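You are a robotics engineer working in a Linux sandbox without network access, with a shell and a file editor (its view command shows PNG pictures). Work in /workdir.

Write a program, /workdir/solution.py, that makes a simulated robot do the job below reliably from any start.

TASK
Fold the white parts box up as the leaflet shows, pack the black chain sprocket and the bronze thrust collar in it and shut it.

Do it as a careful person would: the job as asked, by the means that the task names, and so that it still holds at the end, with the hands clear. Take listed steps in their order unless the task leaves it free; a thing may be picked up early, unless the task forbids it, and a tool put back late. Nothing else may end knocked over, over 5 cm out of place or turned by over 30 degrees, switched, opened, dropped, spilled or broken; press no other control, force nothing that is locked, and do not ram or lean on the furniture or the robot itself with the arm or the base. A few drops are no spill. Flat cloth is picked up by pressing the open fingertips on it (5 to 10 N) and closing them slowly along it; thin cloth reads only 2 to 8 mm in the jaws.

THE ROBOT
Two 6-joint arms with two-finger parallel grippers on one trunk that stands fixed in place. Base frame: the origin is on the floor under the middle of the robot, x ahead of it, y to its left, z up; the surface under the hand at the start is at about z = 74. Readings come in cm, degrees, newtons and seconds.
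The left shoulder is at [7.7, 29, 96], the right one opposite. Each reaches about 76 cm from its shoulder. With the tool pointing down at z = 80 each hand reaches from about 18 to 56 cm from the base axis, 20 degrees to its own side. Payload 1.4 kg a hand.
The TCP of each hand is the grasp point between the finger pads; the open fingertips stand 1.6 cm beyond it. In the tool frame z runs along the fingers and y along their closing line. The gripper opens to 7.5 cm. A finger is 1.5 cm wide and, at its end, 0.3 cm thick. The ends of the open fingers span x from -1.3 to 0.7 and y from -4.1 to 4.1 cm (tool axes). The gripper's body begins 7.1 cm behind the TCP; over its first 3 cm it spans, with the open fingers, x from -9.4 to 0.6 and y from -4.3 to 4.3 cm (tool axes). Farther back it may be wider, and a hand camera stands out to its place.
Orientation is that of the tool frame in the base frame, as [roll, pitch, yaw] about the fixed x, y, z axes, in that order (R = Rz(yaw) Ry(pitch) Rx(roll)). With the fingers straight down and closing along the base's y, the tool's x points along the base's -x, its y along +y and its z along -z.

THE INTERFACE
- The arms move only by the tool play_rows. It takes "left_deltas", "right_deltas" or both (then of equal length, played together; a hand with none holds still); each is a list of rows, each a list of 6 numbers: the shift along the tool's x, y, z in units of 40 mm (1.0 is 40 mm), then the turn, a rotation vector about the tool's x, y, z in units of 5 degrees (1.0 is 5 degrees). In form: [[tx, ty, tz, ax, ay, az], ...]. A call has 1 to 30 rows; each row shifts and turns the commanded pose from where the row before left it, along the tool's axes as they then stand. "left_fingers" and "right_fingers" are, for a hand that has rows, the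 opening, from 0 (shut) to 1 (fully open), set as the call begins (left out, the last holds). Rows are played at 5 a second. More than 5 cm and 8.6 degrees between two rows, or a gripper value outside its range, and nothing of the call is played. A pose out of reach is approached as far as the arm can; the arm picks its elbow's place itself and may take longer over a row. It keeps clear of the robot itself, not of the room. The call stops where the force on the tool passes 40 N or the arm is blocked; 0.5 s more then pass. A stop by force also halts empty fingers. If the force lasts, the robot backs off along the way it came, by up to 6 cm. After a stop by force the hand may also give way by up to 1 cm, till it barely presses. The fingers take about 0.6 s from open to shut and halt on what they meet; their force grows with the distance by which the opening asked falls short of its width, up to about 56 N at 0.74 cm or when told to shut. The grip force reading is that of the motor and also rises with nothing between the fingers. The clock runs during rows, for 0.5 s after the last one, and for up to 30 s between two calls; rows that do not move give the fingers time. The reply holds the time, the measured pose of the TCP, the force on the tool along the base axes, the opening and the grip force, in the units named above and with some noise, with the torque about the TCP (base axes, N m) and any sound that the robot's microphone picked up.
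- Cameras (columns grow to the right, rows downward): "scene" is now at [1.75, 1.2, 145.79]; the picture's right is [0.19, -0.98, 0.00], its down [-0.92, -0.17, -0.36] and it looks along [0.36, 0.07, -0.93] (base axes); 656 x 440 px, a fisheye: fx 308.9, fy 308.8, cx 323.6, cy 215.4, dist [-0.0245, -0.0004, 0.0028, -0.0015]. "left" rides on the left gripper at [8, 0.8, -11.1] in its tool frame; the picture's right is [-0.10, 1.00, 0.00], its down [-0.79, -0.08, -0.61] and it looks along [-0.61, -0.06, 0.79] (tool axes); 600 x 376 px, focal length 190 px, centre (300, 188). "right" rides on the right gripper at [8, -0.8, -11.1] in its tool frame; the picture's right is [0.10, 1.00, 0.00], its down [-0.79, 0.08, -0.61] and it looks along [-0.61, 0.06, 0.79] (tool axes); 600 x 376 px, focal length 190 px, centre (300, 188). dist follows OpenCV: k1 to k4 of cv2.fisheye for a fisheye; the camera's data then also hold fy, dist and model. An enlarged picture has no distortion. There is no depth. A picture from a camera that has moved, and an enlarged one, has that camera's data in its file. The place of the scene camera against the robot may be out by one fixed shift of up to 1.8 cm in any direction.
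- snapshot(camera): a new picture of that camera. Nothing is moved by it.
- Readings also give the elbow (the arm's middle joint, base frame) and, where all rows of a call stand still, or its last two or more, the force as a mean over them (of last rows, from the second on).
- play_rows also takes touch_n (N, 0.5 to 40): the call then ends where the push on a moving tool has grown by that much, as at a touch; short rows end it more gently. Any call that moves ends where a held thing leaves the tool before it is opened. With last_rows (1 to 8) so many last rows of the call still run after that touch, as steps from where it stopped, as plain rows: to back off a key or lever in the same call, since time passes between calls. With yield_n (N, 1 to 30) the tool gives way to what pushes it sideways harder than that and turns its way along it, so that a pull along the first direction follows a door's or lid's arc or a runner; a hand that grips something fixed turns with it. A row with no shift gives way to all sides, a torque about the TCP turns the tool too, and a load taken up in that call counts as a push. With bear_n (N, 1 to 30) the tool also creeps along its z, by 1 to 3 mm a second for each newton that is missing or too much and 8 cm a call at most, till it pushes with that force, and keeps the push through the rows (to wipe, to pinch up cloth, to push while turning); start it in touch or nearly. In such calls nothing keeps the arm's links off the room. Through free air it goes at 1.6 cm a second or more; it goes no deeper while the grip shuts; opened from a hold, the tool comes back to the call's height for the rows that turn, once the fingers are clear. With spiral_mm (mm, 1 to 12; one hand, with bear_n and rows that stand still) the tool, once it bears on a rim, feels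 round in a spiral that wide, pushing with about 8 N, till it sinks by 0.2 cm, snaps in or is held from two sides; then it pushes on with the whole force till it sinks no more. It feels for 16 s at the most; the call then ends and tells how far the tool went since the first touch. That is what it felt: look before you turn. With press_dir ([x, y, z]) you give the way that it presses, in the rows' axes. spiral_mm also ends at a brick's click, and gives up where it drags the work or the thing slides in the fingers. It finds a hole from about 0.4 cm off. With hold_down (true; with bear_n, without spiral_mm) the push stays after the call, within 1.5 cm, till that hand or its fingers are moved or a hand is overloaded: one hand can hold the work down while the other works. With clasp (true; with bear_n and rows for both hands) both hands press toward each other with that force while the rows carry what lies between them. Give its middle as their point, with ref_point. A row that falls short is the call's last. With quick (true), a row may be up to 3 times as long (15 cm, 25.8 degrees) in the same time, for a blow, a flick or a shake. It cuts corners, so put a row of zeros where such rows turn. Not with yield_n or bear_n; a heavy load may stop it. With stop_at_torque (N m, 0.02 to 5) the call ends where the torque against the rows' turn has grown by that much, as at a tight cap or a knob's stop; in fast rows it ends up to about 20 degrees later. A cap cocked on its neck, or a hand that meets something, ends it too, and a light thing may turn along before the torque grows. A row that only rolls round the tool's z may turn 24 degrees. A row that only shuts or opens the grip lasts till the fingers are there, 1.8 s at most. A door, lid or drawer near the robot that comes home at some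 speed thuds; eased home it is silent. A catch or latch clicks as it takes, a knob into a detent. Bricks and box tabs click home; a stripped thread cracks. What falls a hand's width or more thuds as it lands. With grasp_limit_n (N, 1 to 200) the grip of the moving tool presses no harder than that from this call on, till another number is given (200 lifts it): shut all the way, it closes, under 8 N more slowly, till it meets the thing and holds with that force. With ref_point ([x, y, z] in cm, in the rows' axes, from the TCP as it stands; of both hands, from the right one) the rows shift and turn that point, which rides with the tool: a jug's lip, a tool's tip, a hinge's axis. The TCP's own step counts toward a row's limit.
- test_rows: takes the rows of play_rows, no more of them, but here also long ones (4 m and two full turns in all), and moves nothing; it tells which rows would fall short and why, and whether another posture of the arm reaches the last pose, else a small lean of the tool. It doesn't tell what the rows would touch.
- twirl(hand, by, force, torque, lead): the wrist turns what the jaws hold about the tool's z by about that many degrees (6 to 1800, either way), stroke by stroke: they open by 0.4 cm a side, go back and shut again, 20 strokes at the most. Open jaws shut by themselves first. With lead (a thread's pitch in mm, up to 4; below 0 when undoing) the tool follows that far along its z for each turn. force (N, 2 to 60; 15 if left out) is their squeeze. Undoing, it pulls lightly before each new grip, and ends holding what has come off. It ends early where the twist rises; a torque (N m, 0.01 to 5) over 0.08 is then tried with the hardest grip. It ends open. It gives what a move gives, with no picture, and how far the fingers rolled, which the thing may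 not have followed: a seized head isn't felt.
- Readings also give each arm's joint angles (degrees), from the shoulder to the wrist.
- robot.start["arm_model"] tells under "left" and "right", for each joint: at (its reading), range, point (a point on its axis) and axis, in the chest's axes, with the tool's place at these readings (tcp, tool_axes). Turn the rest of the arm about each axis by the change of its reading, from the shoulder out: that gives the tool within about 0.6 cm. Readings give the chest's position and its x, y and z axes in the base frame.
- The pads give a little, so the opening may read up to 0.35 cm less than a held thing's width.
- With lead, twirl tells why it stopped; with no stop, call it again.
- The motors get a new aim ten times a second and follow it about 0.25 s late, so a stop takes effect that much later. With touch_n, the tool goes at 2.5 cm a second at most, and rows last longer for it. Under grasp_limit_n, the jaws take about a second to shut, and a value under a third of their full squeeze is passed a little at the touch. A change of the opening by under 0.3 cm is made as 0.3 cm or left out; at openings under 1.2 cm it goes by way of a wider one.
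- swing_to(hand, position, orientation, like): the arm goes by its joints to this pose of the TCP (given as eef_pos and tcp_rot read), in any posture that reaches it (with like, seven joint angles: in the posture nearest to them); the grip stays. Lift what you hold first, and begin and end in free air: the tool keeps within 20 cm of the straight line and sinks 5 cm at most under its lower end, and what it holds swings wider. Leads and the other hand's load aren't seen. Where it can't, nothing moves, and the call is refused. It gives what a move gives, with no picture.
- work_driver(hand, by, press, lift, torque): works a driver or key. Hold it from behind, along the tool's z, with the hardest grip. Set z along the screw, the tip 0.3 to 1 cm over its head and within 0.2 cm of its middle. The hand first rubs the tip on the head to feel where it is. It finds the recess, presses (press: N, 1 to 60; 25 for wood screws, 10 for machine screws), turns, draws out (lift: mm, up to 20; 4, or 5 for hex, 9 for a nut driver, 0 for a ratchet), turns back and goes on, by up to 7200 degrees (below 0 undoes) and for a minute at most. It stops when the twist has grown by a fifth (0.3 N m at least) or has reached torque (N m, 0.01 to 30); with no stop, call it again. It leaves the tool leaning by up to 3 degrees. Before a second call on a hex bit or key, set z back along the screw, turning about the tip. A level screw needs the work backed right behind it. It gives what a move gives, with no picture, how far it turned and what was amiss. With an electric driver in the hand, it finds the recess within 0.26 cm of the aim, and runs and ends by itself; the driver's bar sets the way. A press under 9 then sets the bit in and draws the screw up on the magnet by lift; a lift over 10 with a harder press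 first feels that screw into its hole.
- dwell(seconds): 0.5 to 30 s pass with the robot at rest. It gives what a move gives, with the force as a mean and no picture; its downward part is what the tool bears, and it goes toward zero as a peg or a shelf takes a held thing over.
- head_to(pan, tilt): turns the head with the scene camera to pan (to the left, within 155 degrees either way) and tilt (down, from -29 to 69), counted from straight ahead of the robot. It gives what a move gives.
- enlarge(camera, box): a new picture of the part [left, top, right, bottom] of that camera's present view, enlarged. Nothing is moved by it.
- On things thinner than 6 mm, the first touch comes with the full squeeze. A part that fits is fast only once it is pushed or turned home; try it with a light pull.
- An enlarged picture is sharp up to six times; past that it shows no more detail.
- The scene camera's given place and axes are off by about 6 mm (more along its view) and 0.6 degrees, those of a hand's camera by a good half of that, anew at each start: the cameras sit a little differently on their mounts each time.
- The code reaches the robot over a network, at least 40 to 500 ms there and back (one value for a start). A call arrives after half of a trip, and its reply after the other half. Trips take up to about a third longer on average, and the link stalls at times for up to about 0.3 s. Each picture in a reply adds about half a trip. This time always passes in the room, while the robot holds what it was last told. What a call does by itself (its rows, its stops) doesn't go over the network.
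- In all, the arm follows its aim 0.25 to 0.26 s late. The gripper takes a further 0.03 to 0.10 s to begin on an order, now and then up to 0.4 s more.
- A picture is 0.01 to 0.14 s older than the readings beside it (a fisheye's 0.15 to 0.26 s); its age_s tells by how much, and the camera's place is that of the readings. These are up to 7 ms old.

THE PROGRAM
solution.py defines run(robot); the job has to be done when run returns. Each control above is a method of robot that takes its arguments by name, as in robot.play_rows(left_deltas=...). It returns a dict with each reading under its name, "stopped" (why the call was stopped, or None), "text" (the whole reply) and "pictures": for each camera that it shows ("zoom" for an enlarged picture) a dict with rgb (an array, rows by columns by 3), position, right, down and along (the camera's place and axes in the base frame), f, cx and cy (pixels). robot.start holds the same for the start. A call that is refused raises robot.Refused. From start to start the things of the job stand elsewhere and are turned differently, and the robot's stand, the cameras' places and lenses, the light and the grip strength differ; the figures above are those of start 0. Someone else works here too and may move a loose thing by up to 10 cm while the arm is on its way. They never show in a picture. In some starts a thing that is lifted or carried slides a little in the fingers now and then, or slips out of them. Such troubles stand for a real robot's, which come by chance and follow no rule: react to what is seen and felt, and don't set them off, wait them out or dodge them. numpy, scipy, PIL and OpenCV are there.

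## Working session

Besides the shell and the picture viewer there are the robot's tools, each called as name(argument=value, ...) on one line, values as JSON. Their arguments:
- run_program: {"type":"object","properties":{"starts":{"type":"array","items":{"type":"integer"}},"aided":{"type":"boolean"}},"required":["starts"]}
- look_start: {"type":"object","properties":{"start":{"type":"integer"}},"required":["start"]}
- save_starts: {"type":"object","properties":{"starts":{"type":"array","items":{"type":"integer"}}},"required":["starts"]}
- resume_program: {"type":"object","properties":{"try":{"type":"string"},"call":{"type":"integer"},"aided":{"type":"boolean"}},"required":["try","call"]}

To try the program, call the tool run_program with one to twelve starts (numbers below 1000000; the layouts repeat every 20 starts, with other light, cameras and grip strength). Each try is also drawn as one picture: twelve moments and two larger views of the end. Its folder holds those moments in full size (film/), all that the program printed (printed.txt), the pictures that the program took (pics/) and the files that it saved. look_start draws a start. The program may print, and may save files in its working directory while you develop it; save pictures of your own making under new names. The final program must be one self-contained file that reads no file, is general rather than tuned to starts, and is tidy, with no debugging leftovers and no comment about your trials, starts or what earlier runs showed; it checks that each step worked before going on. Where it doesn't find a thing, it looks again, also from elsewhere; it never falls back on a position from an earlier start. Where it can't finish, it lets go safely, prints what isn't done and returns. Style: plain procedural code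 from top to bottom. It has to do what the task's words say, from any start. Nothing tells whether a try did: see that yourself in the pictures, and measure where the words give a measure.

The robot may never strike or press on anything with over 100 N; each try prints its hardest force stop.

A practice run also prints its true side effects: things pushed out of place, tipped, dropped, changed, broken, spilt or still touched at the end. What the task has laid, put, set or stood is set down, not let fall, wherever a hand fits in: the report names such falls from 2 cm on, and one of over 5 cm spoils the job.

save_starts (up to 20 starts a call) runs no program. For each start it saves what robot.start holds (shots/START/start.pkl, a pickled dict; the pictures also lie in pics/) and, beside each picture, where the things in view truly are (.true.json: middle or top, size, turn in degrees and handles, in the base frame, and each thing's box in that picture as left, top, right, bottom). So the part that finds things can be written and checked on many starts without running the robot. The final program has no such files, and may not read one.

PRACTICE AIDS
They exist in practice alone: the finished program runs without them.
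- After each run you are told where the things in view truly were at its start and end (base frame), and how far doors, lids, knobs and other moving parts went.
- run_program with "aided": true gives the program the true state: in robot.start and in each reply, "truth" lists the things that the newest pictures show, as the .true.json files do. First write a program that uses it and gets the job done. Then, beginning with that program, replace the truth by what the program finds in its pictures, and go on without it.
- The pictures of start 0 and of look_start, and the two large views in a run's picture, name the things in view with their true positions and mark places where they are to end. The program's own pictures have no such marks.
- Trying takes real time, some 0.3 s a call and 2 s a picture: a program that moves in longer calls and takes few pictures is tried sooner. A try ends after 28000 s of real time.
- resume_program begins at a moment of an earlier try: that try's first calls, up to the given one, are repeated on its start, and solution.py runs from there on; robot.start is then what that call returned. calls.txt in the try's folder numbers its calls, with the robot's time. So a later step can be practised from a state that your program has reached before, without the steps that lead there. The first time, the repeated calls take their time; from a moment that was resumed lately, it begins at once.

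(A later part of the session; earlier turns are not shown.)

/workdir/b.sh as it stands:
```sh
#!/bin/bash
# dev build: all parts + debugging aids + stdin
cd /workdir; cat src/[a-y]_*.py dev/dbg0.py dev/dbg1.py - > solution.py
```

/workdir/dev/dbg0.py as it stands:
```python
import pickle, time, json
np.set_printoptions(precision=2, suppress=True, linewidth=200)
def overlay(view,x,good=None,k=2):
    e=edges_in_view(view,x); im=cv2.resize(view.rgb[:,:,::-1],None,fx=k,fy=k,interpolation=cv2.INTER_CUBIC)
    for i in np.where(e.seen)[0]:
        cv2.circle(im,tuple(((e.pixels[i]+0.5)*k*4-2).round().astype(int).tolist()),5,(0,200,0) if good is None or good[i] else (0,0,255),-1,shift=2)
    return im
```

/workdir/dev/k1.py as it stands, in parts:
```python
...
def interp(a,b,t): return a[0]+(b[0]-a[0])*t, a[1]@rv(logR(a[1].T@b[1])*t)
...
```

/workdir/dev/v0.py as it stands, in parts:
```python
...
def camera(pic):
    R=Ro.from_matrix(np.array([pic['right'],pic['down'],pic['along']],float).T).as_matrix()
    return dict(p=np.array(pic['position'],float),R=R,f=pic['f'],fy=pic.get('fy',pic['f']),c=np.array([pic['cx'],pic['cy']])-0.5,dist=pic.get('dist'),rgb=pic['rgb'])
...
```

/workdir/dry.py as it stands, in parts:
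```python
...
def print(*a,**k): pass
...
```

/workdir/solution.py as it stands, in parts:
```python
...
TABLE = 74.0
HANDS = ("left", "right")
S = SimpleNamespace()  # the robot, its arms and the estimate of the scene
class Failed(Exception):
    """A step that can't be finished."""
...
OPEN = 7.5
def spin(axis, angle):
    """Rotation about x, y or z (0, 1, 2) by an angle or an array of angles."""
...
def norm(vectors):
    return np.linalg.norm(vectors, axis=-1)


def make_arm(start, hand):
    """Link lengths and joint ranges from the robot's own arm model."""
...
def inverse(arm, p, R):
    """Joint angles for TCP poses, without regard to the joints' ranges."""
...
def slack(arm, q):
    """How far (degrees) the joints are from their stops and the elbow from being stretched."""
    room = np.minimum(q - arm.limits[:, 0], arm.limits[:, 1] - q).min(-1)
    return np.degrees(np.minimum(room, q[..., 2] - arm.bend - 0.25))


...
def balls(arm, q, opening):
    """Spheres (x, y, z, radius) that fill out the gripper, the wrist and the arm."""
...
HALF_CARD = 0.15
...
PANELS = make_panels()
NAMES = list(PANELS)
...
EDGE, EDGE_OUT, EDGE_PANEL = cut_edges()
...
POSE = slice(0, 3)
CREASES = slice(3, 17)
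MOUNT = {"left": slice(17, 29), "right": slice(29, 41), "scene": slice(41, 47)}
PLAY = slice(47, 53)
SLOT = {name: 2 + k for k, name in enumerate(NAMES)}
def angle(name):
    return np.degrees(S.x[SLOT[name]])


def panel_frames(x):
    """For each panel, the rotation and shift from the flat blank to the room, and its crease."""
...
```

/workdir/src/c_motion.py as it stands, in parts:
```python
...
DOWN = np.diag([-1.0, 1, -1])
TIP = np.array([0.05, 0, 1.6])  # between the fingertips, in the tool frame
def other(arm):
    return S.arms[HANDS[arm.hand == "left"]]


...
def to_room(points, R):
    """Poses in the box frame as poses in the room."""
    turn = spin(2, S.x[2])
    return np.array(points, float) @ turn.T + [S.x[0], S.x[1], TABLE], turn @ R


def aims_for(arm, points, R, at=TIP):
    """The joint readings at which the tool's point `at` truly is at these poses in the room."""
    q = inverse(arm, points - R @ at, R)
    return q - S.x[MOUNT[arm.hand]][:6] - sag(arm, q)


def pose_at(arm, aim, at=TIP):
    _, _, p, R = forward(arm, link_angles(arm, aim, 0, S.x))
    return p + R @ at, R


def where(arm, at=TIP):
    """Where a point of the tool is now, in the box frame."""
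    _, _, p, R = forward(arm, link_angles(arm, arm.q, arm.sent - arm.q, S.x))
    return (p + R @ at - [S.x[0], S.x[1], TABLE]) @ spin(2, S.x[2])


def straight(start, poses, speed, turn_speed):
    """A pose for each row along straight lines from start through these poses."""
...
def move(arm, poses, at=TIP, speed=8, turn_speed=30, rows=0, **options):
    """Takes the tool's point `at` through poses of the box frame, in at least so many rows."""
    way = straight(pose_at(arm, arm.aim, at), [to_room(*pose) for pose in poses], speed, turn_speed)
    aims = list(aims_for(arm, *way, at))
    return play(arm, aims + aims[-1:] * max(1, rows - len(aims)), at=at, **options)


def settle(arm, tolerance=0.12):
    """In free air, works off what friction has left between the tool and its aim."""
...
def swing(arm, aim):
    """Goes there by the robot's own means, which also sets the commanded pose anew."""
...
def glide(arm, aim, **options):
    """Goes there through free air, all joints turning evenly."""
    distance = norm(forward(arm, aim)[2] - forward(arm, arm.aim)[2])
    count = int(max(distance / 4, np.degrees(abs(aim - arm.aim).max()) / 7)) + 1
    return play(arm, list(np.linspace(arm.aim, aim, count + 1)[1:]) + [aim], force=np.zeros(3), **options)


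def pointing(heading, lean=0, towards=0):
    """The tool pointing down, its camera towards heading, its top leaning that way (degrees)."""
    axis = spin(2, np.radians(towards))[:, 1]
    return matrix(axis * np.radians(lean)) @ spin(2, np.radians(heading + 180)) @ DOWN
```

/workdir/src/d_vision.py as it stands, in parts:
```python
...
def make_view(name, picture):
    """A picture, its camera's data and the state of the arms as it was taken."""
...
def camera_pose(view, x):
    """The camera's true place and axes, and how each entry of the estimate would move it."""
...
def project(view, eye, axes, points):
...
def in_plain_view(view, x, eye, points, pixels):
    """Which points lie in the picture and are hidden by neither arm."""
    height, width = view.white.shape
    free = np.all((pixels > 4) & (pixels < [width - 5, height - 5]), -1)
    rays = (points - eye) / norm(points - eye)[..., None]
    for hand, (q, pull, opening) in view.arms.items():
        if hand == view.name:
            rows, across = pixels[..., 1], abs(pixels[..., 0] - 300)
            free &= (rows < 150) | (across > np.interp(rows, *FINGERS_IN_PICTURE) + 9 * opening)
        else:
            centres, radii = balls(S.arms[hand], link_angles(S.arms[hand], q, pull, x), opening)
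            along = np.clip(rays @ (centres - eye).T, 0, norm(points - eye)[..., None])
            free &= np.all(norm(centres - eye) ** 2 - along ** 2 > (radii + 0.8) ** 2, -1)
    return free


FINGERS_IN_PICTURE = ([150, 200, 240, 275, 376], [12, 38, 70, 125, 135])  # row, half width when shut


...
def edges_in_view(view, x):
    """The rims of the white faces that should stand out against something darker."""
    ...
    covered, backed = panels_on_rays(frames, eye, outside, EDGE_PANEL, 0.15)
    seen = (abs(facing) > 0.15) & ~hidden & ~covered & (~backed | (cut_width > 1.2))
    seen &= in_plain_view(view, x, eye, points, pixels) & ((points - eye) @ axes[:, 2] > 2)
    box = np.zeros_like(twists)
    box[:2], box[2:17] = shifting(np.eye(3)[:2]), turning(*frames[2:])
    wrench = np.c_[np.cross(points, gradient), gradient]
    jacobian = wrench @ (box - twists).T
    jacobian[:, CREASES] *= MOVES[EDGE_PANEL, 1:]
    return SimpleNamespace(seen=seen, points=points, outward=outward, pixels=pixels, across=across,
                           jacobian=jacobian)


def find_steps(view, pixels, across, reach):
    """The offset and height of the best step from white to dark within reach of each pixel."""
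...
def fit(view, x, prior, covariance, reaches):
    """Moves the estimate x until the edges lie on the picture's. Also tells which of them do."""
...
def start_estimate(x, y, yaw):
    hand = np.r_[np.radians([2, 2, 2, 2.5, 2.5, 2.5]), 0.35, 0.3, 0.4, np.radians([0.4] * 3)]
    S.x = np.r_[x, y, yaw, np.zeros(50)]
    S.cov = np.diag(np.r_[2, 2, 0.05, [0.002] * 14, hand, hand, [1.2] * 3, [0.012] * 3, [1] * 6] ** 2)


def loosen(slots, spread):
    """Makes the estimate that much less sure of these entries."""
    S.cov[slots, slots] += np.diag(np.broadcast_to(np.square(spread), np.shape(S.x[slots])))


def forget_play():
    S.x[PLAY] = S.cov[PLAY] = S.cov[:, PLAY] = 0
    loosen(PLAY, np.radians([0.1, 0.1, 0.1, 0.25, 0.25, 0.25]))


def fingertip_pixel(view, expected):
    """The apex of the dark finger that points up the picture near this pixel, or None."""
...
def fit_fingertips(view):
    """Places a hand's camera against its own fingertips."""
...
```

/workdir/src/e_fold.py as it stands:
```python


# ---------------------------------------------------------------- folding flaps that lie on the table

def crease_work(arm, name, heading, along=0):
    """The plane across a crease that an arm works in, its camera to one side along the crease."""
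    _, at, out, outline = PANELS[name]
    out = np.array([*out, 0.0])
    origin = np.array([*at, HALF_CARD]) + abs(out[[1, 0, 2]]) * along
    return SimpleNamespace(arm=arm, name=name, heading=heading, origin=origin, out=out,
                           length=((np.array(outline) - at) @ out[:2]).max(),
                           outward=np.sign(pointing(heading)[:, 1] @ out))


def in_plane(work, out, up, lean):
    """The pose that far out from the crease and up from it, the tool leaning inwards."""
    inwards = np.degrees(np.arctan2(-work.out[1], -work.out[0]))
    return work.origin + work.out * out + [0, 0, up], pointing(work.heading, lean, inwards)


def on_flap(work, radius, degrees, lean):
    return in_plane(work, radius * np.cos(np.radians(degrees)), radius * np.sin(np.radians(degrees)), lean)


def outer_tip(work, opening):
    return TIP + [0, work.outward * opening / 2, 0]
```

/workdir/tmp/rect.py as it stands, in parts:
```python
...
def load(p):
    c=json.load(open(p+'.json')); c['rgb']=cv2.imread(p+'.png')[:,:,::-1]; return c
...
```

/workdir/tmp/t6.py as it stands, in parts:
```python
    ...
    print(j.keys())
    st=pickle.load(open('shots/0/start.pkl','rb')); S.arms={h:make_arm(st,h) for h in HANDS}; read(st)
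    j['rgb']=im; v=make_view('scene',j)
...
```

View /workdir/tmp/a.png

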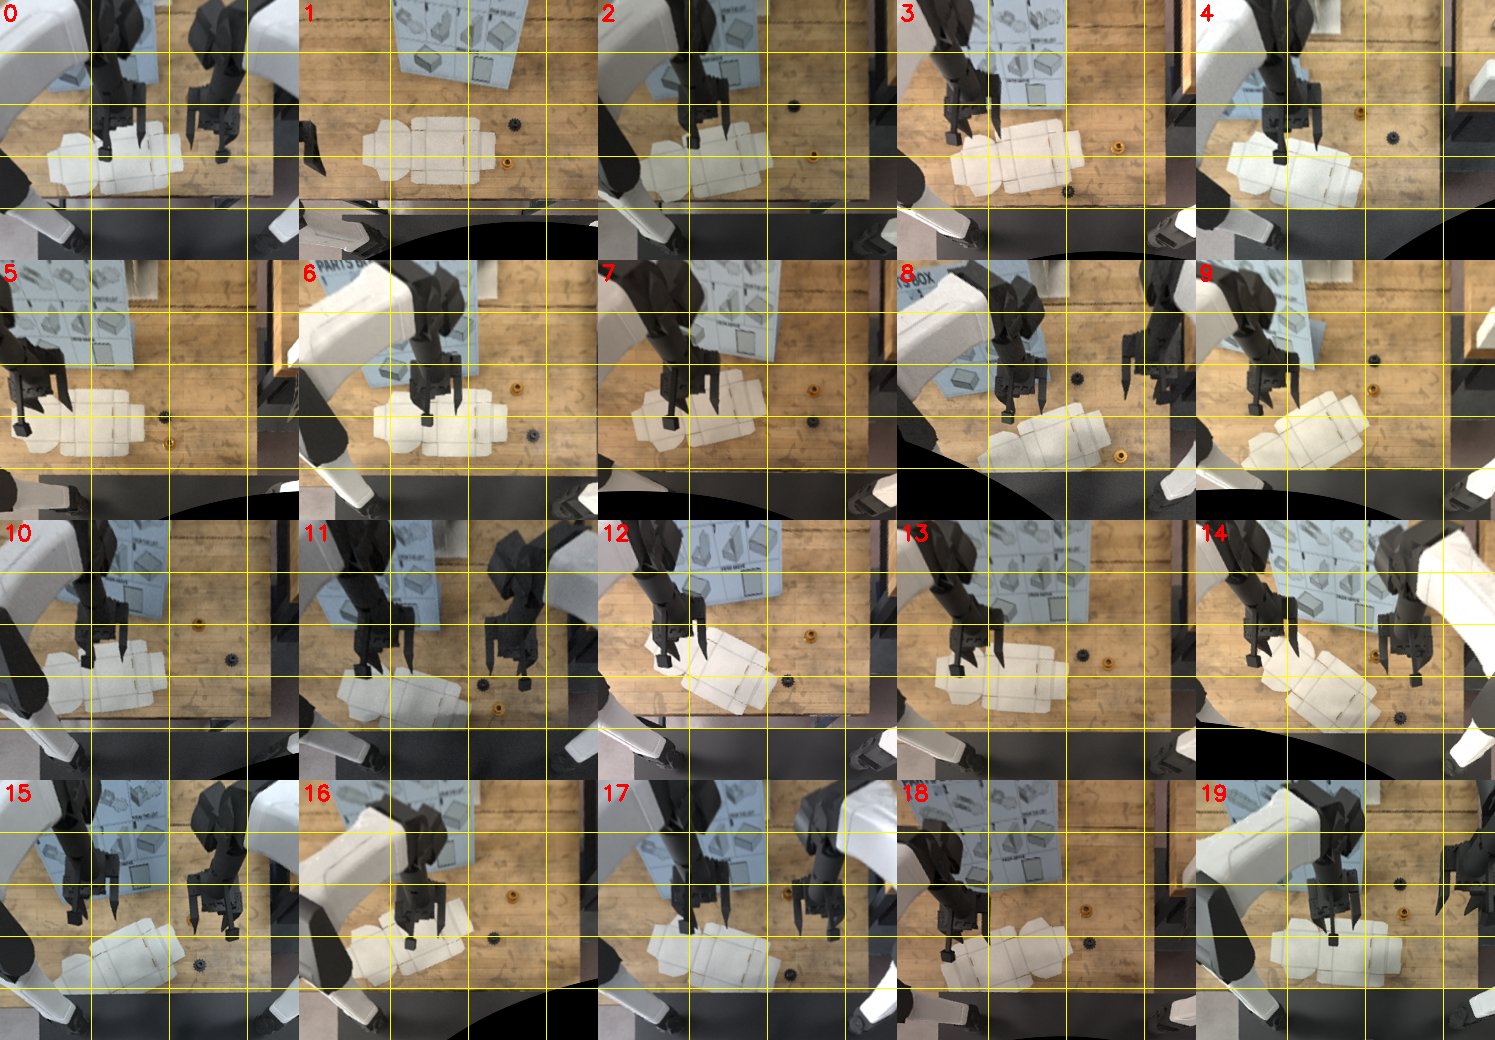

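```bash
cd /workdir; python3 - <<'E'
s=open('src/d_vision.py').read()
s=s.replace('''    return SimpleNamespace(seen=seen, points=points, outward=outward, pixels=pixels, across=across,
                           jacobian=jacobian)''','''    return SimpleNamespace(seen=seen, outline=~hidden & ~covered & ~backed & (abs(facing) > 0.15), points=points,
                           outward=outward, pixels=pixels, across=across, jacobian=jacobian)''')
s+='''

def search_pose(view, x, shift, turn, step):
    """Tries the box in all places this near to x; gives the one where its outline shows best."""
    edges, (eye, axes, _) = edges_in_view(view, x), camera_pose(view, x)
    rim, outward = edges.points[edges.outline][::2] - [*x[:2], 0], edges.outward[edges.outline][::2]
    rows, columns = np.indices(view.white.shape)
    light = np.pad(np.log(view.white + 5), 1, constant_values=np.nan)
    light[1:-1, 1:-1][behind_fingers(view, np.stack([columns, rows], -1))] = np.nan
    steps = np.arange(-(shift // step), shift // step + 1) * step
    places = np.stack(np.meshgrid(steps, steps, [0]), -1).reshape(-1, 1, 3)
    best, pose = -np.inf, x[POSE]
    for yaw in np.arange(-(turn // (3 * step)), turn // (3 * step) + 1) * 3 * step:
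        sides = []
        for side in (-0.8, 0.8):
            points = (rim + side * step * outward) @ spin(2, np.radians(yaw)).T + places + [*x[:2], 0]
            pixels = np.clip(project(view, eye, axes, points) + 1.5, 0, np.array(light.shape[::-1]) - 1).astype(int)
            sides.append(light[pixels[..., 1], pixels[..., 0]])
        score = np.nansum(np.clip(sides[0] - sides[1], -0.2, 0.4) - 0.1, 1) - 0.05 * norm(places[:, 0])
        if score.max() - 0.01 * abs(yaw) > best:
            best, pose = score.max() - 0.01 * abs(yaw), x[POSE] + places[score.argmax(), 0] + [0, 0, np.radians(yaw)]
    return np.r_[pose, x[3:]]


def search_angle(view, x, name, low, high):
    """Tries a crease at all angles in this range; gives the one where the edges show best."""
    trials, scores = np.tile(x, (int((high - low) / 3) + 1, 1)), []
    trials[:, SLOT[name]] = np.radians(np.linspace(low, high, len(trials)))
    for trial in trials:
        edges = edges_in_view(view, trial)
        offset, height = find_steps(view, edges.pixels, edges.across, 3)
        scores.append(np.sum((np.clip(height / 12, 0, 1) * np.exp(-(offset / 2.5) ** 2) - 0.4)[edges.seen]))
    return trials[np.argmax(scores - 1.5 * abs(trials - x).sum(1))]


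def forget(slots, spread):
    S.cov[slots] = S.cov[:, slots] = 0
    loosen(slots, spread)


def see(view, creases):
    """Updates the estimate from a picture; creases gives ranges for those whose angles are in doubt."""
    S.x[PLAY] = 0
    forget(PLAY, np.radians([0.1, 0.1, 0.1, 0.25, 0.25, 0.25]))
    x = search_pose(view, search_pose(view, S.x, 11, 16, 1.5), 1.5, 5, 0.5)
    if norm(x[:2] - S.x[:2]) > 1 or abs(x[2] - S.x[2]) > 0.05:
        S.x[POSE] = x[POSE]
        forget(POSE, [1.5, 1.5, 0.05])
    x = S.x
    if creases:
        rough = S.cov + np.diag(np.isin(np.arange(len(x)), [SLOT[name] for name in creases]) * 0.01)
        x = fit(view, x, S.x, rough, (8, 5, 3))[0]
    for name, (low, high) in creases.items():
        x[SLOT[name]] = S.x[SLOT[name]]
        x = search_angle(view, x, name, low, high)
        S.x[SLOT[name]] = x[SLOT[name]]
        forget(slice(SLOT[name], SLOT[name] + 1), 0.1)
    x, cov, seen, good = fit(view, x, S.x, S.cov, (5, 3, 2) if creases else (10, 6, 3, 2))
    if good.sum() < max(20, 0.55 * seen.sum()):
        return False
    S.x, S.cov, S.good = x, cov, good
    return True
'''
s=s.replace('''def forget_play():
    S.x[PLAY] = S.cov[PLAY] = S.cov[:, PLAY] = 0
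    loosen(PLAY, np.radians([0.1, 0.1, 0.1, 0.25, 0.25, 0.25]))


''','')
s=s.replace('''    free = np.all((pixels > 4) & (pixels < [width - 5, height - 5]), -1)
''','''    free = np.all((pixels > 4) & (pixels < [width - 5, height - 5]), -1) & ~behind_fingers(view, pixels)
''')
s=s.replace('''        if hand == view.name:
            rows, across = pixels[..., 1], abs(pixels[..., 0] - 300)
            free &= (rows < 150) | (across > np.interp(rows, *FINGERS_IN_PICTURE) + 9 * opening)
        else:
''','''        if hand != view.name:
''')
s=s.replace('''FINGERS_IN_PICTURE = ([150, 200, 240, 275, 376], [12, 38, 70, 125, 135])  # row, half width when shut
''','''def behind_fingers(view, pixels):
    """Which pixels of a hand's camera its own gripper may fill."""
    rows, across = pixels[..., 1], abs(pixels[..., 0] - 300)
    if view.name == "scene":
        return np.zeros(rows.shape, bool)
    half_width = np.interp(rows, [150, 200, 240, 275, 376], [12, 38, 70, 125, 135])
    return (rows > 150) & (across < half_width + 9 * view.arms[view.name][2])
''')
open('src/d_vision.py','w').write(s)
E
mv src/e_fold.py src/g_fold.py
cat > src/e_plan.py <<'E'


# ---------------------------------------------------------------- placing the box within the arms' reach

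def room_gap(points):
    """Distance from the robot's own base plate and from the leaflet."""
    plate = np.stack([points[..., 0] - 17, points[..., 2] - 86.5], -1)
    plate = norm(np.maximum(plate, 0)) + np.minimum(plate.max(-1), 0)
    along, behind, up = np.moveaxis((points - S.leaflet.foot) @ S.leaflet.axes, -1, 0)
    return np.minimum(plate, np.maximum(np.maximum(-behind, abs(along) - S.leaflet.half_width), up - 32) - 0.7)


def margins(way, boxes):
    """How easily (1 is enough) the arms take a way's poses with the box in each of these places."""
    turn, shift = spin(2, boxes[:, None, 2]), np.c_[boxes[:, :2], np.full(len(boxes), TABLE)][:, None]
    aims = []
    for arm, poses in way.poses:
        points, R = map(np.array, zip(*poses))
        aims.append(aims_for(arm, (turn @ points[..., None])[..., 0] + shift, turn @ R))
    margin = np.min([slack(arm, q).min(1) / 4 for (arm, _), q in zip(way.poses, aims)], 0)
    for group in np.array_split(np.nonzero(margin > 0)[0], len(boxes) // 100 + 1):
        bodies = [balls(arm, q[group], 5) for (arm, _), q in zip(way.poses, aims)]
        gaps = [(room_gap(centres) - radii).min((1, 2)) for centres, radii in bodies]
        if len(bodies) == 2:
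            (a, radii), (b, _) = bodies
            gaps.append((norm(a[:, :, :, None] - b[:, :, None]) - radii[:, None] - radii).min((1, 2, 3)) - 4.5)
        margin[group] = np.minimum(margin[group], np.min(gaps, 0))
    return margin


def blank_margins(boxes):
    """How well (1 is enough) the blank lies on the table and clear of other things in these places."""
    turns, shifts = panel_frames(np.r_[0, 0, 0, S.x[3:]])[:2]
    rim = (np.einsum("nij,nj->ni", turns[EDGE_PANEL], EDGE) + shifts[EDGE_PANEL])[::4]
    points = (spin(2, boxes[:, None, 2]) @ rim[..., None])[..., 0] + np.c_[boxes[:, :2], 0 * boxes[:, 0]][:, None]
    gaps = [room_gap(points + [1.5, 0, 0] * (points[..., :1] < 25)).min(1), boxes[:, 0] - S.table_edge - 8]
    gaps += [norm(points[..., :2] - part.place).min(1) - 4 for part in S.parts if not part.packed]
    return np.min(gaps, 0)


def ways_to_drag():
    return [SimpleNamespace(arm=arm, R=pointing(heading), poses=[(arm, [([0, 0, z], pointing(heading)) for z in (0, 9)])])
            for arm in S.arms.values() for heading in (0, 90, 180, 270)]


def drag(way, goal):
    """Slides the blank there with the open fingertips pressed on its floor."""
    arm, press = way.arm, 9
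    travel(arm, [0, 0, 9], way.R, OPEN)
    look(arm)
    move(arm, [([0, 0, 1.2], way.R)])
    move(arm, [([0, 0, 0.3], way.R)], speed=3, force=[0, 0, -press], rows=3)
    shift = np.r_[goal[:2] - S.x[:2], 0]
    arm.force = 0.6 * press * shift / max(norm(shift), 3) - [0, 0, press]
    S.x[POSE] = goal
    move(arm, [([0, 0, 0.3], way.R)], turn_speed=15)
    move(arm, [([0, 0, 0.3], way.R)], force=[0, 0, -press], rows=2)
    S.x[:2] += spin(2, S.x[2])[:2, :2] @ where(arm)[:2]
    move(arm, [([0, 0, 0.6], way.R)], force=[0, 0, 0], rows=2)
    move(arm, [([0, 0, 9], way.R)])
    forget(POSE, [1.5, 1.5, 0.1])
    look(arm)


def station(ways):
    """The best of these ways to do a step, after sliding the box to where there is a good one."""
    for attempt in range(6):
        here = S.x[None, POSE]
        ease = [margins(way, here)[0] for way in ways]
        if max(ease) > (1 if attempt < 2 else 0.5):
            return ways[np.argmax(ease)]
        boxes = np.stack(np.meshgrid(np.arange(26, 47, 1.5), np.arange(-12, 36, 3.0),
                                     S.x[2] + np.radians(np.arange(-48, 49, 8))), -1).reshape(-1, 3)
        boxes = boxes[(blank_margins(boxes) > 0.7) & (blank_margins((boxes + here) / 2) > min(0, *blank_margins(here)))]
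        drags = ways_to_drag()
        reach = np.array([np.minimum(margins(way, boxes), margins(way, here)) for way in drags])
        score = np.minimum(np.max([margins(way, boxes) for way in ways], 0), 3) - 10 * (reach.max(0) < 0.7)
        score -= 0.025 * norm(boxes[:, :2] - here[:, :2]) + 0.5 * abs(boxes[:, 2] - here[:, 2])
        drag(drags[reach[:, score.argmax()].argmax()], boxes[score.argmax()])
    raise Failed("the box can't be brought within reach")
E
cat >> src/c_motion.py <<'E'


def rise(arm, height):
    """Lifts the fingertips straight up to that height over the table, if they are lower."""
    point, R = pose_at(arm, arm.aim)
    if point[2] < TABLE + height - 0.5:
        way = straight((point, R), [(np.r_[point[:2], TABLE + height], R)], 12, 30)
        play(arm, list(aims_for(arm, *way)), force=np.zeros(3))


def park(arm):
    aim = inverse(arm, np.array([27, -38 * arm.sign, 99.0]), DOWN)
    if norm(aim - arm.aim) > 0.1:
        rise(arm, S.safe_height)
        glide(arm, aim)


def travel(arm, point, R, opening, at=TIP, alone=True):
    """Takes a hand over the box's walls to a pose above them."""
    if alone:
        park(other(arm))
    goal = aims_for(arm, *to_room(point, R), at)
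    if norm(pose_at(arm, goal)[0] - pose_at(arm, arm.aim)[0]) > 4 or norm(goal - arm.aim) > 0.4:
        rise(arm, S.safe_height)
    glide(arm, goal, opening=opening)
E
cat > src/f_look.py <<'E'


def look(arm, creases=None):
    """Finds the box in a new picture of this hand's camera."""
    view = make_view(arm.hand, S.robot.snapshot(camera=arm.hand)["pictures"][arm.hand])
    if not see(view, creases or {}):
        raise Failed("the box isn't seen")
E
cat >> src/g_fold.py <<'E'


def ways_to_fold(name, along, lean):
    """Each hand and heading that might raise this flap, leaning inwards by up to that much."""
    ways = []
    for arm in S.arms.values():
        for heading in (0, 180) if PANELS[name][2][0] == 0 else (90, 270):
            work = crease_work(arm, name, heading, along)
            middle = work.length - OPEN / 2
            work.lean = lean
            work.poses = [(arm, [in_plane(work, middle, 0, -5), in_plane(work, middle - 0.5, 2, PRISE_LEAN),
                                 in_plane(work, work.length - 1.3, 1, PINCH_LEAN),
                                 in_plane(work, work.length - 1.3, 7, PINCH_LEAN),
                                 on_flap(work, work.length - 1, 90 + lean, lean), in_plane(work, -5, 1, 5)])]
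            ways.append(work)
    return ways


PRISE_LEAN, PINCH_LEAN = 28, -20


def prise(work):
    """Starts a flat flap: one fingertip pins the blank, the other tips the flap up by its edge."""
    arm, inner = work.arm, outer_tip(work, -OPEN)
    inside = OPEN - 0.5 - work.length
    travel(arm, *in_plane(work, -inside, 7, -5), OPEN, inner)
    look(arm)
    move(arm, [in_plane(work, -inside, 1.2, -5)], inner)
    settle(arm)
    pressed = [in_plane(work, -inside, HALF_CARD, -5)]
    move(arm, pressed, inner, speed=3, force=[0, 0, -8], rows=3)
    move(arm, pressed, inner, force=[0, 0, -23], rows=3)
    move(arm, pressed, outer_tip(work, 0.5 - OPEN), rows=4, opening=0, grasp_limit_n=10)
    inside, inner = arm.opening - work.length, outer_tip(work, 0.1 - arm.opening)
    move(arm, [in_plane(work, -inside, HALF_CARD, 4)], inner, turn_speed=5)
    move(arm, [in_plane(work, -inside, HALF_CARD, PRISE_LEAN)], inner, turn_speed=25)
    held = arm.opening > work.length - 1
    move(arm, [in_plane(work, -inside, HALF_CARD, 10)], inner, force=[0, 0, -15])
    move(arm, [in_plane(work, -inside, HALF_CARD, 10)], outer_tip(work, -OPEN), opening=OPEN, force=[0, 0, -2], rows=3)
    move(arm, [in_plane(work, -inside, 3, 5)], outer_tip(work, -OPEN), force=[0, 0, 0])
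    S.x[SLOT[work.name]] = np.radians(12 * held)
    forget(POSE, [1, 1, 0.04])


def pinch(work):
    """Takes a slightly raised flap by its faces. Gives how far from the crease, or None."""
    arm, outer = work.arm, outer_tip(work, 5.5)
    raised = S.x[SLOT[work.name]]
    lean = max(PINCH_LEAN, np.degrees(raised) - 90)
    finger = np.array([np.sin(np.radians(lean)), -np.cos(np.radians(lean))])
    edge = work.length * np.array([np.cos(raised), np.sin(raised)])
    depth = min(2.5, (edge[1] - 0.3) / -finger[1])
    out, up = edge + depth * finger - [0, HALF_CARD]
    move(arm, [in_plane(work, out + 1.2, edge[1] + 1.5, lean), in_plane(work, out + 1.2, up + 0.2, lean)], outer, opening=5.5)
    settle(arm)
    under = [in_plane(work, out - 0.1, up, lean)]
    move(arm, under, outer, speed=3)
    narrow = depth * np.tan(np.radians(90 + lean) - raised) + 0.8
    move(arm, under, outer_tip(work, narrow), opening=narrow, rows=3, speed=10)
    move(arm, under, outer_tip(work, narrow - 0.4), opening=0, rows=3, grasp_limit_n=20)
    arc = np.linspace(raised, np.radians(90 + lean), 6)[1:]
    move(arm, [in_plane(work, *(work.length * np.array([np.cos(a), np.sin(a)]) + depth * finger), lean) for a in arc], speed=5)
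    forget(POSE, [2, 2, 0.08])
    return (work.length - depth, 90 + lean) if arm.opening > 0.1 else None


def arc(start, end, step=5.5):
    return np.linspace(start, end, int(abs(end - start) / step) + 2)[1:]


def bend(work, top, goal):
    """Bends a raised flap over to the angle top, lets it come back towards goal and leaves it."""
    arm, hold = work.arm, pinch(work)
    if hold is None:
        move(arm, [in_plane(work, work.length - 1, 7, PINCH_LEAN)], opening=5.5)
        return
    radius, degrees = hold
    turned = min(top, 90 + work.lean)
    move(arm, [on_flap(work, radius - 0.1, a, a - 90) for a in arc(degrees, turned)], opening=0, grasp_limit_n=40)
    if top > turned + 5 and radius < work.length - 1.5:
        leans = lambda a: np.interp(a, [90, turned, turned + 10, 160], [0, work.lean, work.lean, 5])
        middle = min(turned + 10, top)
        for a, b, opening in ((turned, middle, 1.7), (middle, top, 3.5), (top, top, 3.5), (top, goal - 5, 3.5)):
            move(arm, [on_flap(work, radius - 0.2, c, leans(c)) for c in arc(a, b)], outer_tip(work, opening - 0.3),
                 opening=opening, force=[0, 0, -4 * (b > goal)], rows=3)
        move(arm, [on_flap(work, radius, goal - 15, 0), on_flap(work, work.length + 2, goal - 15, 0)], outer_tip(work, 3.2))
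        turned = top
    else:
        back = min(goal, max(90 + PINCH_LEAN, springs_back_to(turned)))
        move(arm, [on_flap(work, radius - 0.1, a, a - 90) for a in arc(turned, back)])
        move(arm, [on_flap(work, radius, back, back - 90)], opening=5.5, rows=3)
        move(arm, [on_flap(work, work.length + 2, back, back - 90)])
    S.x[SLOT[work.name]] = np.radians(springs_back_to(turned))


def springs_back_to(degrees):
    """About where a crease comes to rest after being bent that far."""
    return 0.61 * degrees - 11


def fold_flap(name, goal, along=0, lean=28):
    """Raises a flap off the table and overbends it until it stays at about the goal."""
    ways, top = ways_to_fold(name, along, lean), (goal + 11) / 0.61
    for _ in range(10):
        work = station(ways)
        travel(work.arm, *in_plane(work, work.length - 1.3, 7, -12), 5.5)
        look(work.arm, {name: (0, min(angle(name) + 30, 110))} if angle(name) > 3 else None)
        if angle(name) > goal - 4:
            return
        if angle(name) < 6:
            prise(work)
            continue
        if angle(name) > springs_back_to(90 + lean) + 8:
            top = min(top + (goal - angle(name)) / 0.61, 175)
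        bend(work, top, goal)
    raise Failed(f"the {name} won't stay up")
E
cat > dev/dbg1.py <<'E'
import sys, base64, zlib
LOG=[]; CALLS=[0]
class Counting:
    def __init__(s,r): s.r=r; s.Refused=r.Refused; s.start=r.start
    def __getattr__(s,n):
        def f(**k):
            CALLS[0]+=1; r=getattr(s.r,n)(**k)
            if r.get('truth') and n in('snapshot',): S.seen={t['name']:t for t in r['truth']}
            if 'truth' in r: S.truth={t['name']:t for t in r['truth']}
            return r
        return f
_read=read
def read(reply):
    for l in reply['text'].split('\n'):
        if not l.startswith(('left_','right_','chest','head','time_s','left joints','right joints','stops so far')): print('  >>',l[:200])
    S.time=reply['time_s']; S.grip={h:reply[h+'_gripper_force'] for h in HANDS}
    if 'out of reach' in reply['text']: raise RuntimeError('short')
    return _read(reply)
TN={'front':'front wall','top':'wall top','inner':'inner wall','back':'back wall','lid':'lid','flap':'lid flap'}
for s,a in ((-1,'left'),(1,'right')):
    TN['side',s]=a+' side'; TN['wing',s]=a+' lid wing'; TN['ear',s,-1]=a+' front ear'; TN['ear',s,1]=a+' back ear'
def short(n): return n if isinstance(n,str) else n[0][0]+''.join('-+'[k>0] for k in n[1:])
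def true_x():
    x=S.x.copy(); T=getattr(S,'truth',{}); b=T.get('white parts box')
    for n,t in TN.items():
        if 'white parts box '+t in T: x[SLOT[n]]=np.radians(T['white parts box '+t]['now'])
    if b: x[:3]=b['centre'][0],b['centre'][1],np.radians(b['yaw'])
    else:
        _,_,ax,pv=panel_frames(np.r_[0,0,0,x[3:]])
        for n in ('back','front','lid','inner','flap'):
            t=T.get('white parts box '+TN[n])
            if t:
                k=NAMES.index(n); x[2]=np.arctan2(t['axis'][1],t['axis'][0])-np.arctan2(ax[k][1],ax[k][0]); x[:2]=t['pivot'][:2]-(spin(2,x[2])@pv[k])[:2]; break
    x[2]=S.x[2]+(x[2]-S.x[2]+np.pi)%(2*np.pi)-np.pi
    return x
def state():
    T=getattr(S,'truth',{}); b=T.get('white parts box')
    return ' '.join(f"{short(n)}={T['white parts box '+t]['now']:.0f}" for n,t in TN.items() if 'white parts box '+t in T and abs(T['white parts box '+t]['now'])>1.5)+(f" B{b['centre']},{b['yaw']:.0f},{b['tilt']}" if b else '')
TRACE=open('trace.txt','w')
def trace(*a): print(*a,file=TRACE,flush=True)
def say(tag): print(f'{S.time:.0f} #{CALLS[0]}',tag,state())
def savelog(): pickle.dump((S.arms,LOG),open('log.pkl','wb'))
_play=play
def play(arm,aims,**k):
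    r=_play(arm,aims,**k); f=sys._getframe(1)
    while f.f_code.co_name in('move','glide','<listcomp>'): f=f.f_back
    at=k.get('at',TIP); aim=(pose_at(arm,arm.aim,at)[0]-[S.x[0],S.x[1],TABLE])@spin(2,S.x[2])
    trace(f'#{CALLS[0]} {f.f_code.co_name}:{f.f_lineno-f.f_code.co_firstlineno}',arm.hand[0],aim.round(1),'d',(where(arm,at)-aim).round(1),'F',(arm.felt@spin(2,S.x[2])).round(),f'op {arm.opening:.2f} g {S.grip[arm.hand]:.0f}','' if r else 'STOP',state())
    return r
_see=see
def see(view,creases):
    x0,c0=S.x.copy(),S.cov.copy(); t=time.time(); ok=_see(view,creases); xt=true_x(); d=S.x-xt; LOG.append((view,x0,c0,creases,xt))
    wrong={short(n):round(np.degrees(d[SLOT[n]]),1) for n in NAMES[1:] if abs(d[SLOT[n]])>0.035}
    msg=f"  look {len(LOG)-1} #{CALLS[0]} {view.name[0]} ok={ok} {S.good.sum() if ok else 0} dpose {d[:2].round(1)} {np.degrees(d[2]):.1f} {wrong} {time.time()-t:.1f}s "+state(); trace(msg)
    if AIDED and (not ok or norm(d[:2])>1.5 or abs(d[2])>0.06 or abs(d[CREASES]).max()>0.08):
        print('VISION',msg); S.x,S.cov=x0,c0; S.x[:17]=xt[:17]; S.x[PLAY]=0; forget(POSE,[.3,.3,.02]); forget(CREASES,.02); forget(PLAY,0.003)
        S.x,S.cov,_,S.good=fit(view,S.x,S.x,S.cov,(8,5,3,2)); return True
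    return ok
AIDED=True
def wrap(name):
    f=globals()[name]
    def g(*a,**k):
        r=f(*a,**k); say(name+' '+' '.join(short(x.name) + ' '+x.arm.hand[0] if hasattr(x,'name') and hasattr(x,'arm') else str(np.round(x,1)) for x in a if hasattr(x,'name') or isinstance(x,(int,float,np.ndarray)))); return r
    globals()[name]=g
for n in 'drag prise bend swing_ear'.split():
    if n in globals(): wrap(n)
def zoom(cen=(0,0,3),size=110):
    if not hasattr(S,'scene'): S.scene=make_view('scene',S.robot.snapshot(camera='scene')['pictures']['scene'])
    q=project(S.scene,S.scene.p,S.scene.R,to_room(cen,np.eye(3))[0])
    S.robot.enlarge(camera='scene',box=[int(q[0]-size/2),int(q[1]-size/2),int(q[0]+size/2),int(q[1]+size/2)])
def checkpoint(tag):
    keep={k:v for k,v in vars(S).items() if k not in('robot','scene','seen')}
    pickle.dump((keep,CALLS[0]),open(f'ck_{tag}.pkl','wb')); say('CHECKPOINT '+tag); savelog()
def restore(robot,blob):
    keep,CALLS[0]=pickle.loads(zlib.decompress(base64.b64decode(blob))); vars(S).update(keep); S.robot=Counting(robot); read(robot.start)
def begin(robot,hands=HANDS,foot=(58,25),edge=25):
    S.robot=Counting(robot); S.arms={h:make_arm(robot.start,h) for h in HANDS}; read(robot.start); start_estimate(0,0,0); S.safe_height=8
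    for arm in S.arms.values(): swing(arm,inverse(arm,np.array([27,-38*arm.sign,99.]),DOWN))
    read(S.robot.head_to(pan=10,tilt=62)); r=S.robot.snapshot(camera='scene'); S.scene=make_view('scene',r['pictures']['scene'])
    S.x=true_x(); S.cov[POSE,POSE]=np.diag([.03,.03,.004])**2; S.table_edge=edge
    S.leaflet=SimpleNamespace(foot=np.array([*foot,TABLE]),axes=spin(1,np.radians(15))@spin(2,-np.pi/2),half_width=22)
    S.parts=[SimpleNamespace(name=n,place=np.array(S.truth[n]['centre'][:2]),packed=False) for n in ('black chain sprocket','bronze thrust collar') if n in S.truth]
    for h in hands:
        arm=S.arms[h]; s=-arm.sign; y=0 if h=='left' else -8
        for k,(p,R) in enumerate([([-4,y+4*s,12],pointing(180)),([-2,y+8*s,9],pointing(180-s*70,15,0)),([-3,y-2*s,9],pointing(180+s*(40 if h=='left' else -20),20,90*s)),([-4,y+6*s,6],pointing(180-s*90,20,180))]):
            glide(arm,aims_for(arm,*to_room(p,R)),opening=OPEN)
            v=make_view(h,S.robot.snapshot(camera=h)['pictures'][h]); S.x[PLAY]=0; forget(PLAY,0.003); fit_fingertips(v); S.x,S.cov,seen,good=fit(v,S.x,S.x,S.cov,(24,16,10,6,3,2))
        print("mount",good.sum(),seen.sum(),S.x[MOUNT[h]][6:9],np.degrees(S.x[MOUNT[h]][9:]),np.degrees(S.x[MOUNT[h]][:6]))
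        park(arm)
E
cat > ck.py <<'E'
# usage: ck.py RUN tag  -> prints BLOB assignment for embedding
import sys,glob,zlib,base64,pickle
f=glob.glob(f'runs/{int(sys.argv[1]):03d}_*/**/ck_{sys.argv[2]}.pkl',recursive=True)[0]; b=open(f,'rb').read()
print('BLOB=%r'%base64.b64encode(zlib.compress(b))); print('call',pickle.loads(b)[1],f,file=sys.stderr)
E
cat > tmp/t7.py <<'E'
import sys; exec(open('solution.py').read())
st=pickle.load(open('shots/0/start.pkl','rb')); S.arms={h:make_arm(st,h) for h in HANDS}; start_estimate(39,15,.1); S.table_edge=25; S.parts=[]
S.leaflet=SimpleNamespace(foot=np.array([float(sys.argv[1]),25,TABLE]),axes=spin(1,np.radians(15))@spin(2,-np.pi/2),half_width=22)
def report(tag,ways):
    t=time.time(); boxes=np.stack(np.meshgrid(np.arange(26,47,1.5),np.arange(-12,36,3.),np.radians(np.arange(-48,49,8))),-1).reshape(-1,3); boxes=boxes[blank_margins(boxes)>.7]
    m=np.array([margins(w,boxes) for w in ways]); b=m.max(0); o=np.argsort(-np.minimum(b,3)+abs(boxes[:,2])*.5+abs(boxes[:,1]-15)*.01)[0]
    print(tag,len(boxes),'n>1',(b>1).sum(),'n>2',(b>2).sum(),'best',boxes[o,:2],np.degrees(boxes[o,2]).round(),b[o].round(1),ways[m[:,o].argmax()].poses[0][0].hand,m[:,o].argmax(),'%.1fs'%(time.time()-t))
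if __name__=='__main__':
  for n,al in ((('side',1),0),(('side',-1),0),('inner',0),(('wing',1),22),(('wing',-1),22),('flap',0)):
    report(n,ways_to_fold(n,al,28)); S.x[SLOT[n]]=np.pi/2*(n!='inner')
E
./b.sh <<'E'
def run(robot):
    begin(robot); checkpoint('cal')
    try:
        fold_flap(('side',1),85); checkpoint('s1')
        fold_flap(('side',-1),85); checkpoint('s2')
    finally: savelog()
E
python3 tmp/t7.py 58; python3 tmp/t7.py 48
```

```text
('side', 1) 523 n>1 6 n>2 0 best [35. 24.] 16.0 1.5 left 1 0.3s
('side', -1) 680 n>1 333 n>2 200 best [41. 18.] 0.0 3.3 left 0 0.2s
inner 680 n>1 309 n>2 273 best [35. 24.] 0.0 3.5 left 1 0.1s
('wing', 1) 680 n>1 230 n>2 181 best [35. 15.] 16.0 3.7 left 1 0.1s
('wing', -1) 824 n>1 385 n>2 286 best [42.5 15. ] 0.0 3.9 left 0 0.2s
flap 872 n>1 424 n>2 355 best [41. 15.] 0.0 4.5 left 1 0.2s
('side', 1) 10 n>1 0 n>2 0 best [35. -9.] 8.0 -3.6 left 0 0.2s
('side', -1) 121 n>1 35 n>2 11 best [ 39.5 -12. ] 16.0 2.9 right 2 0.1s
inner 121 n>1 62 n>2 51 best [35. 30.] 0.0 4.3 left 1 0.1s
('wing', 1) 121 n>1 26 n>2 11 best [35. 15.] 16.0 2.9 left 1 0.1s
('wing', -1) 210 n>1 47 n>2 36 best [36.5 24. ] -8.0 4.1 left 1 0.1s
flap 231 n>1 109 n>2 82 best [35. 15.] 0.0 4.3 left 1 0.1s
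```

```bash
cd /workdir; sed -i 's/boxes\[:, 0\] - S.table_edge - 8/boxes[:, 0] - S.table_edge - 5/' src/e_plan.py; ./b.sh <<'E'
def run(robot):
    begin(robot); checkpoint('cal')
    try:
        fold_flap(('side',1),85); checkpoint('s1')
        fold_flap(('side',-1),85); checkpoint('s2')
    finally: savelog()
E
python3 tmp/t7.py 58 | head -2
```

```text
('side', 1) 683 n>1 58 n>2 19 best [32. 33.] -16.0 2.9 left 0 0.2s
('side', -1) 840 n>1 333 n>2 200 best [41. 18.] 0.0 3.3 left 0 0.2s
```

run_program(starts=[0], aided=true)

```text
start 0: the program crashed; ended at 291 s after 163 calls; force stops 3, the hardest at 48 N; side effects: order box inner is still touched; picture: runs/031_start0/film.png
truly, at the start (base frame, cm): white parts box middle [39.0, 14.9, 74.1], turned 6.0 degrees; black chain sprocket middle [40.5, -20.7, 74.8], turned -58.0 degrees; white parts box inside top [39.0, 15.1, 74.3], turned 6.0 degrees; bronze thrust collar middle [61.5, -8.5, 74.8], turned -108.0 degrees; white parts box left side middle [28.7, 13.7, 74.1], turned to -0.0 degrees (shut 90.0, open 0.0); white parts box inner wall middle [40.9, -1.6, 74.1], turned to -0.0 degrees (shut 90.0, open 0.0); white parts box left front ear middle [29.8, 3.5, 74.1], turned to -0.0 degrees (shut 90.0, open 0.0); white parts box wall top middle [40.5, 1.5, 74.1], turned to -0.0 degrees (shut 90.0, open 0.0); white parts box left back ear middle [27.6, 23.9, 74.1], turned to 0.0 degrees (shut 90.0, open 0.0); white parts box front wall middle [40.2, 4.5, 74.1], turned to -0.0 degrees (shut 90.0, open 0.0); white parts box back wall middle [37.9, 25.3, 74.1], turned to -0.0 degrees (shut 90.0, open 0.0); white parts box right side middle [49.4, 16.0, 74.1], turned to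 -0.0 degrees (shut 90.0, open 0.0); white parts box right front ear middle [50.5, 5.8, 74.1], turned to -0.0 degrees (shut 90.0, open 0.0); white parts box left lid wing middle [27.5, 34.4, 74.1], turned to 0.0 degrees (shut 90.0, open 0.0); white parts box right back ear middle [48.2, 26.2, 74.1], turned to 0.0 degrees (shut 90.0, open 0.0); white parts box lid middle [36.8, 35.1, 74.1], turned to 0.0 degrees (shut 90.0, open 0.0)
truly, at the end (base frame, cm): white parts box middle [8.3, 29.4, 7.8], turned -180.0 degrees; black chain sprocket middle [40.5, -20.7, 74.8], turned -58.0 degrees; bronze thrust collar middle [61.5, -8.5, 74.8], turned -108.0 degrees
truly, parts that move: white parts box left side turns from 90 (shut) to 0 (open) degrees: -0 at the start, -0.2 to 0.1 on the way, -0.2 at the end; white parts box inner wall turns from 90 (shut) to 0 (open) degrees: -0 at the start, -0 to 0.1 on the way, 0 at the end; white parts box left front ear turns from 90 (shut) to 0 (open) degrees: -0 at the start, -0.4 to 0.4 on the way, 0.4 at the end; white parts box wall top turns from 90 (shut) to 0 (open) degrees: -0 at the start, -0 to 0.1 on the way, -0 at the end; white parts box left back ear turns from 90 (shut) to 0 (open) degrees: 0 at the start, 0 to 0.4 on the way, 0 at the end; white parts box front wall turns from 90 (shut) to 0 (open) degrees: -0 at the start, -0 to 1 on the way, -0 at the end; white parts box back wall turns from 90 (shut) to 0 (open) degrees: -0 at the start, -2.5 to 1.8 on the way, -1.8 at the end; white parts box right side turns from 90 (shut) to 0 (open) degrees: -0 at the start, -0 to 115.5 on the way, 50.9 at the end
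and): the force on the tool passed its limit at 46 N (the readings are from after the stop); the commanded pose is now the measured one
219 #124 bend s+ l 157.4 85 s+=54 B[24.9, 33.6, 74.2],-3,0
VISION   look 11 #127 l ok=False 0 dpose [-3.8  0.7] 7.4 {'s+': np.float64(-54.4)} 0.4s s+=54 B[24.9, 33.6, 74.2],-3,0
251 #141 bend s+ l 157.4 85 s+=53 B[24.9, 33.7, 74.4],12,30
VISION   look 12 #144 l ok=False 0 dpose [-3.8  3.5] -14.3 {'s+': np.float64(13.0)} 0.5s s+=51 B[24.8, 33.6, 74.3],14,18
280 #159 bend s+ l 157.4 85 back=-2 s+=51 B[25.0, 33.7, 74.6],42,36
  >> heard: thud, thud
VISION   look 13 #162 l ok=False 0 dpose [12.5  4.2] 179.2 {} 0.5s  B[8.3, 29.4, 7.8],-180,160
  >> left hand out of reach, approached as far as the arm can: row 14 (row 14: the arm would meet the robot's body; short by 0.5 cm and 2.0 degrees)
Traceback (most recent call last):
  File "solution.py", line 969, in run
    fold_flap(('side',1),85); checkpoint('s1')
    ~~~~~~~~~^^^^^^^^^^^^^^^
  File "solution.py", line 868, in fold_flap
    bend(work, top, goal)
    ~~~~^^^^^^^^^^^^^^^^^
  File "solution.py", line 939, in g
    r=f(*a,**k); say(name+' '+' '.join(short(x.name) + ' '+x.arm.hand[0] if hasattr(x,'name') and hasattr(x,'arm') else str(np.round(x,1)) for x in a if hasattr(x,'name') or isinstance(x,(int,float,np.ndarray)))); return r
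  File "solution.py", line 826, in bend
    arm, hold = work.arm, pinch(work)
                          ~~~~~^^^^^^
  File "solution.py", line 807, in pinch
    move(arm, [in_plane(work, out + 1.2, edge[1] + 1.5, lean), in_plane(work, out + 1.2, up + 0.2, lean)], outer, opening=5.5)
    ~~~~^^^^^^^^^^^^^^^^^^^^^^^^^^^^^^^^^^^^^^^^^^^^^^^^^^^^^^^^^^^^^^^^^^^^^^^^^^^^^^^^^^^^^^^^^^^^^^^^^^^^^^^^^^^^^^^^^^^^^^
  File "solution.py", line 316, in move
    return play(arm, aims + aims[-1:] * max(1, rows - len(aims)), at=at, **options)
  File "solution.py", line 921, in play
    r=_play(arm,aims,**k); f=sys._getframe(1)
  File "solution.py", line 306, in play
    reply = read(S.robot.play_rows(**{arm.hand + "_deltas": rows[k:k + 30]}, **options))
  File "solution.py", line 893, in read
    if 'out of reach' in reply['text']: raise RuntimeError('short')
                                        ^^^^^^^^^^^^^^^^^^^^^^^^^^^
RuntimeError: short
```

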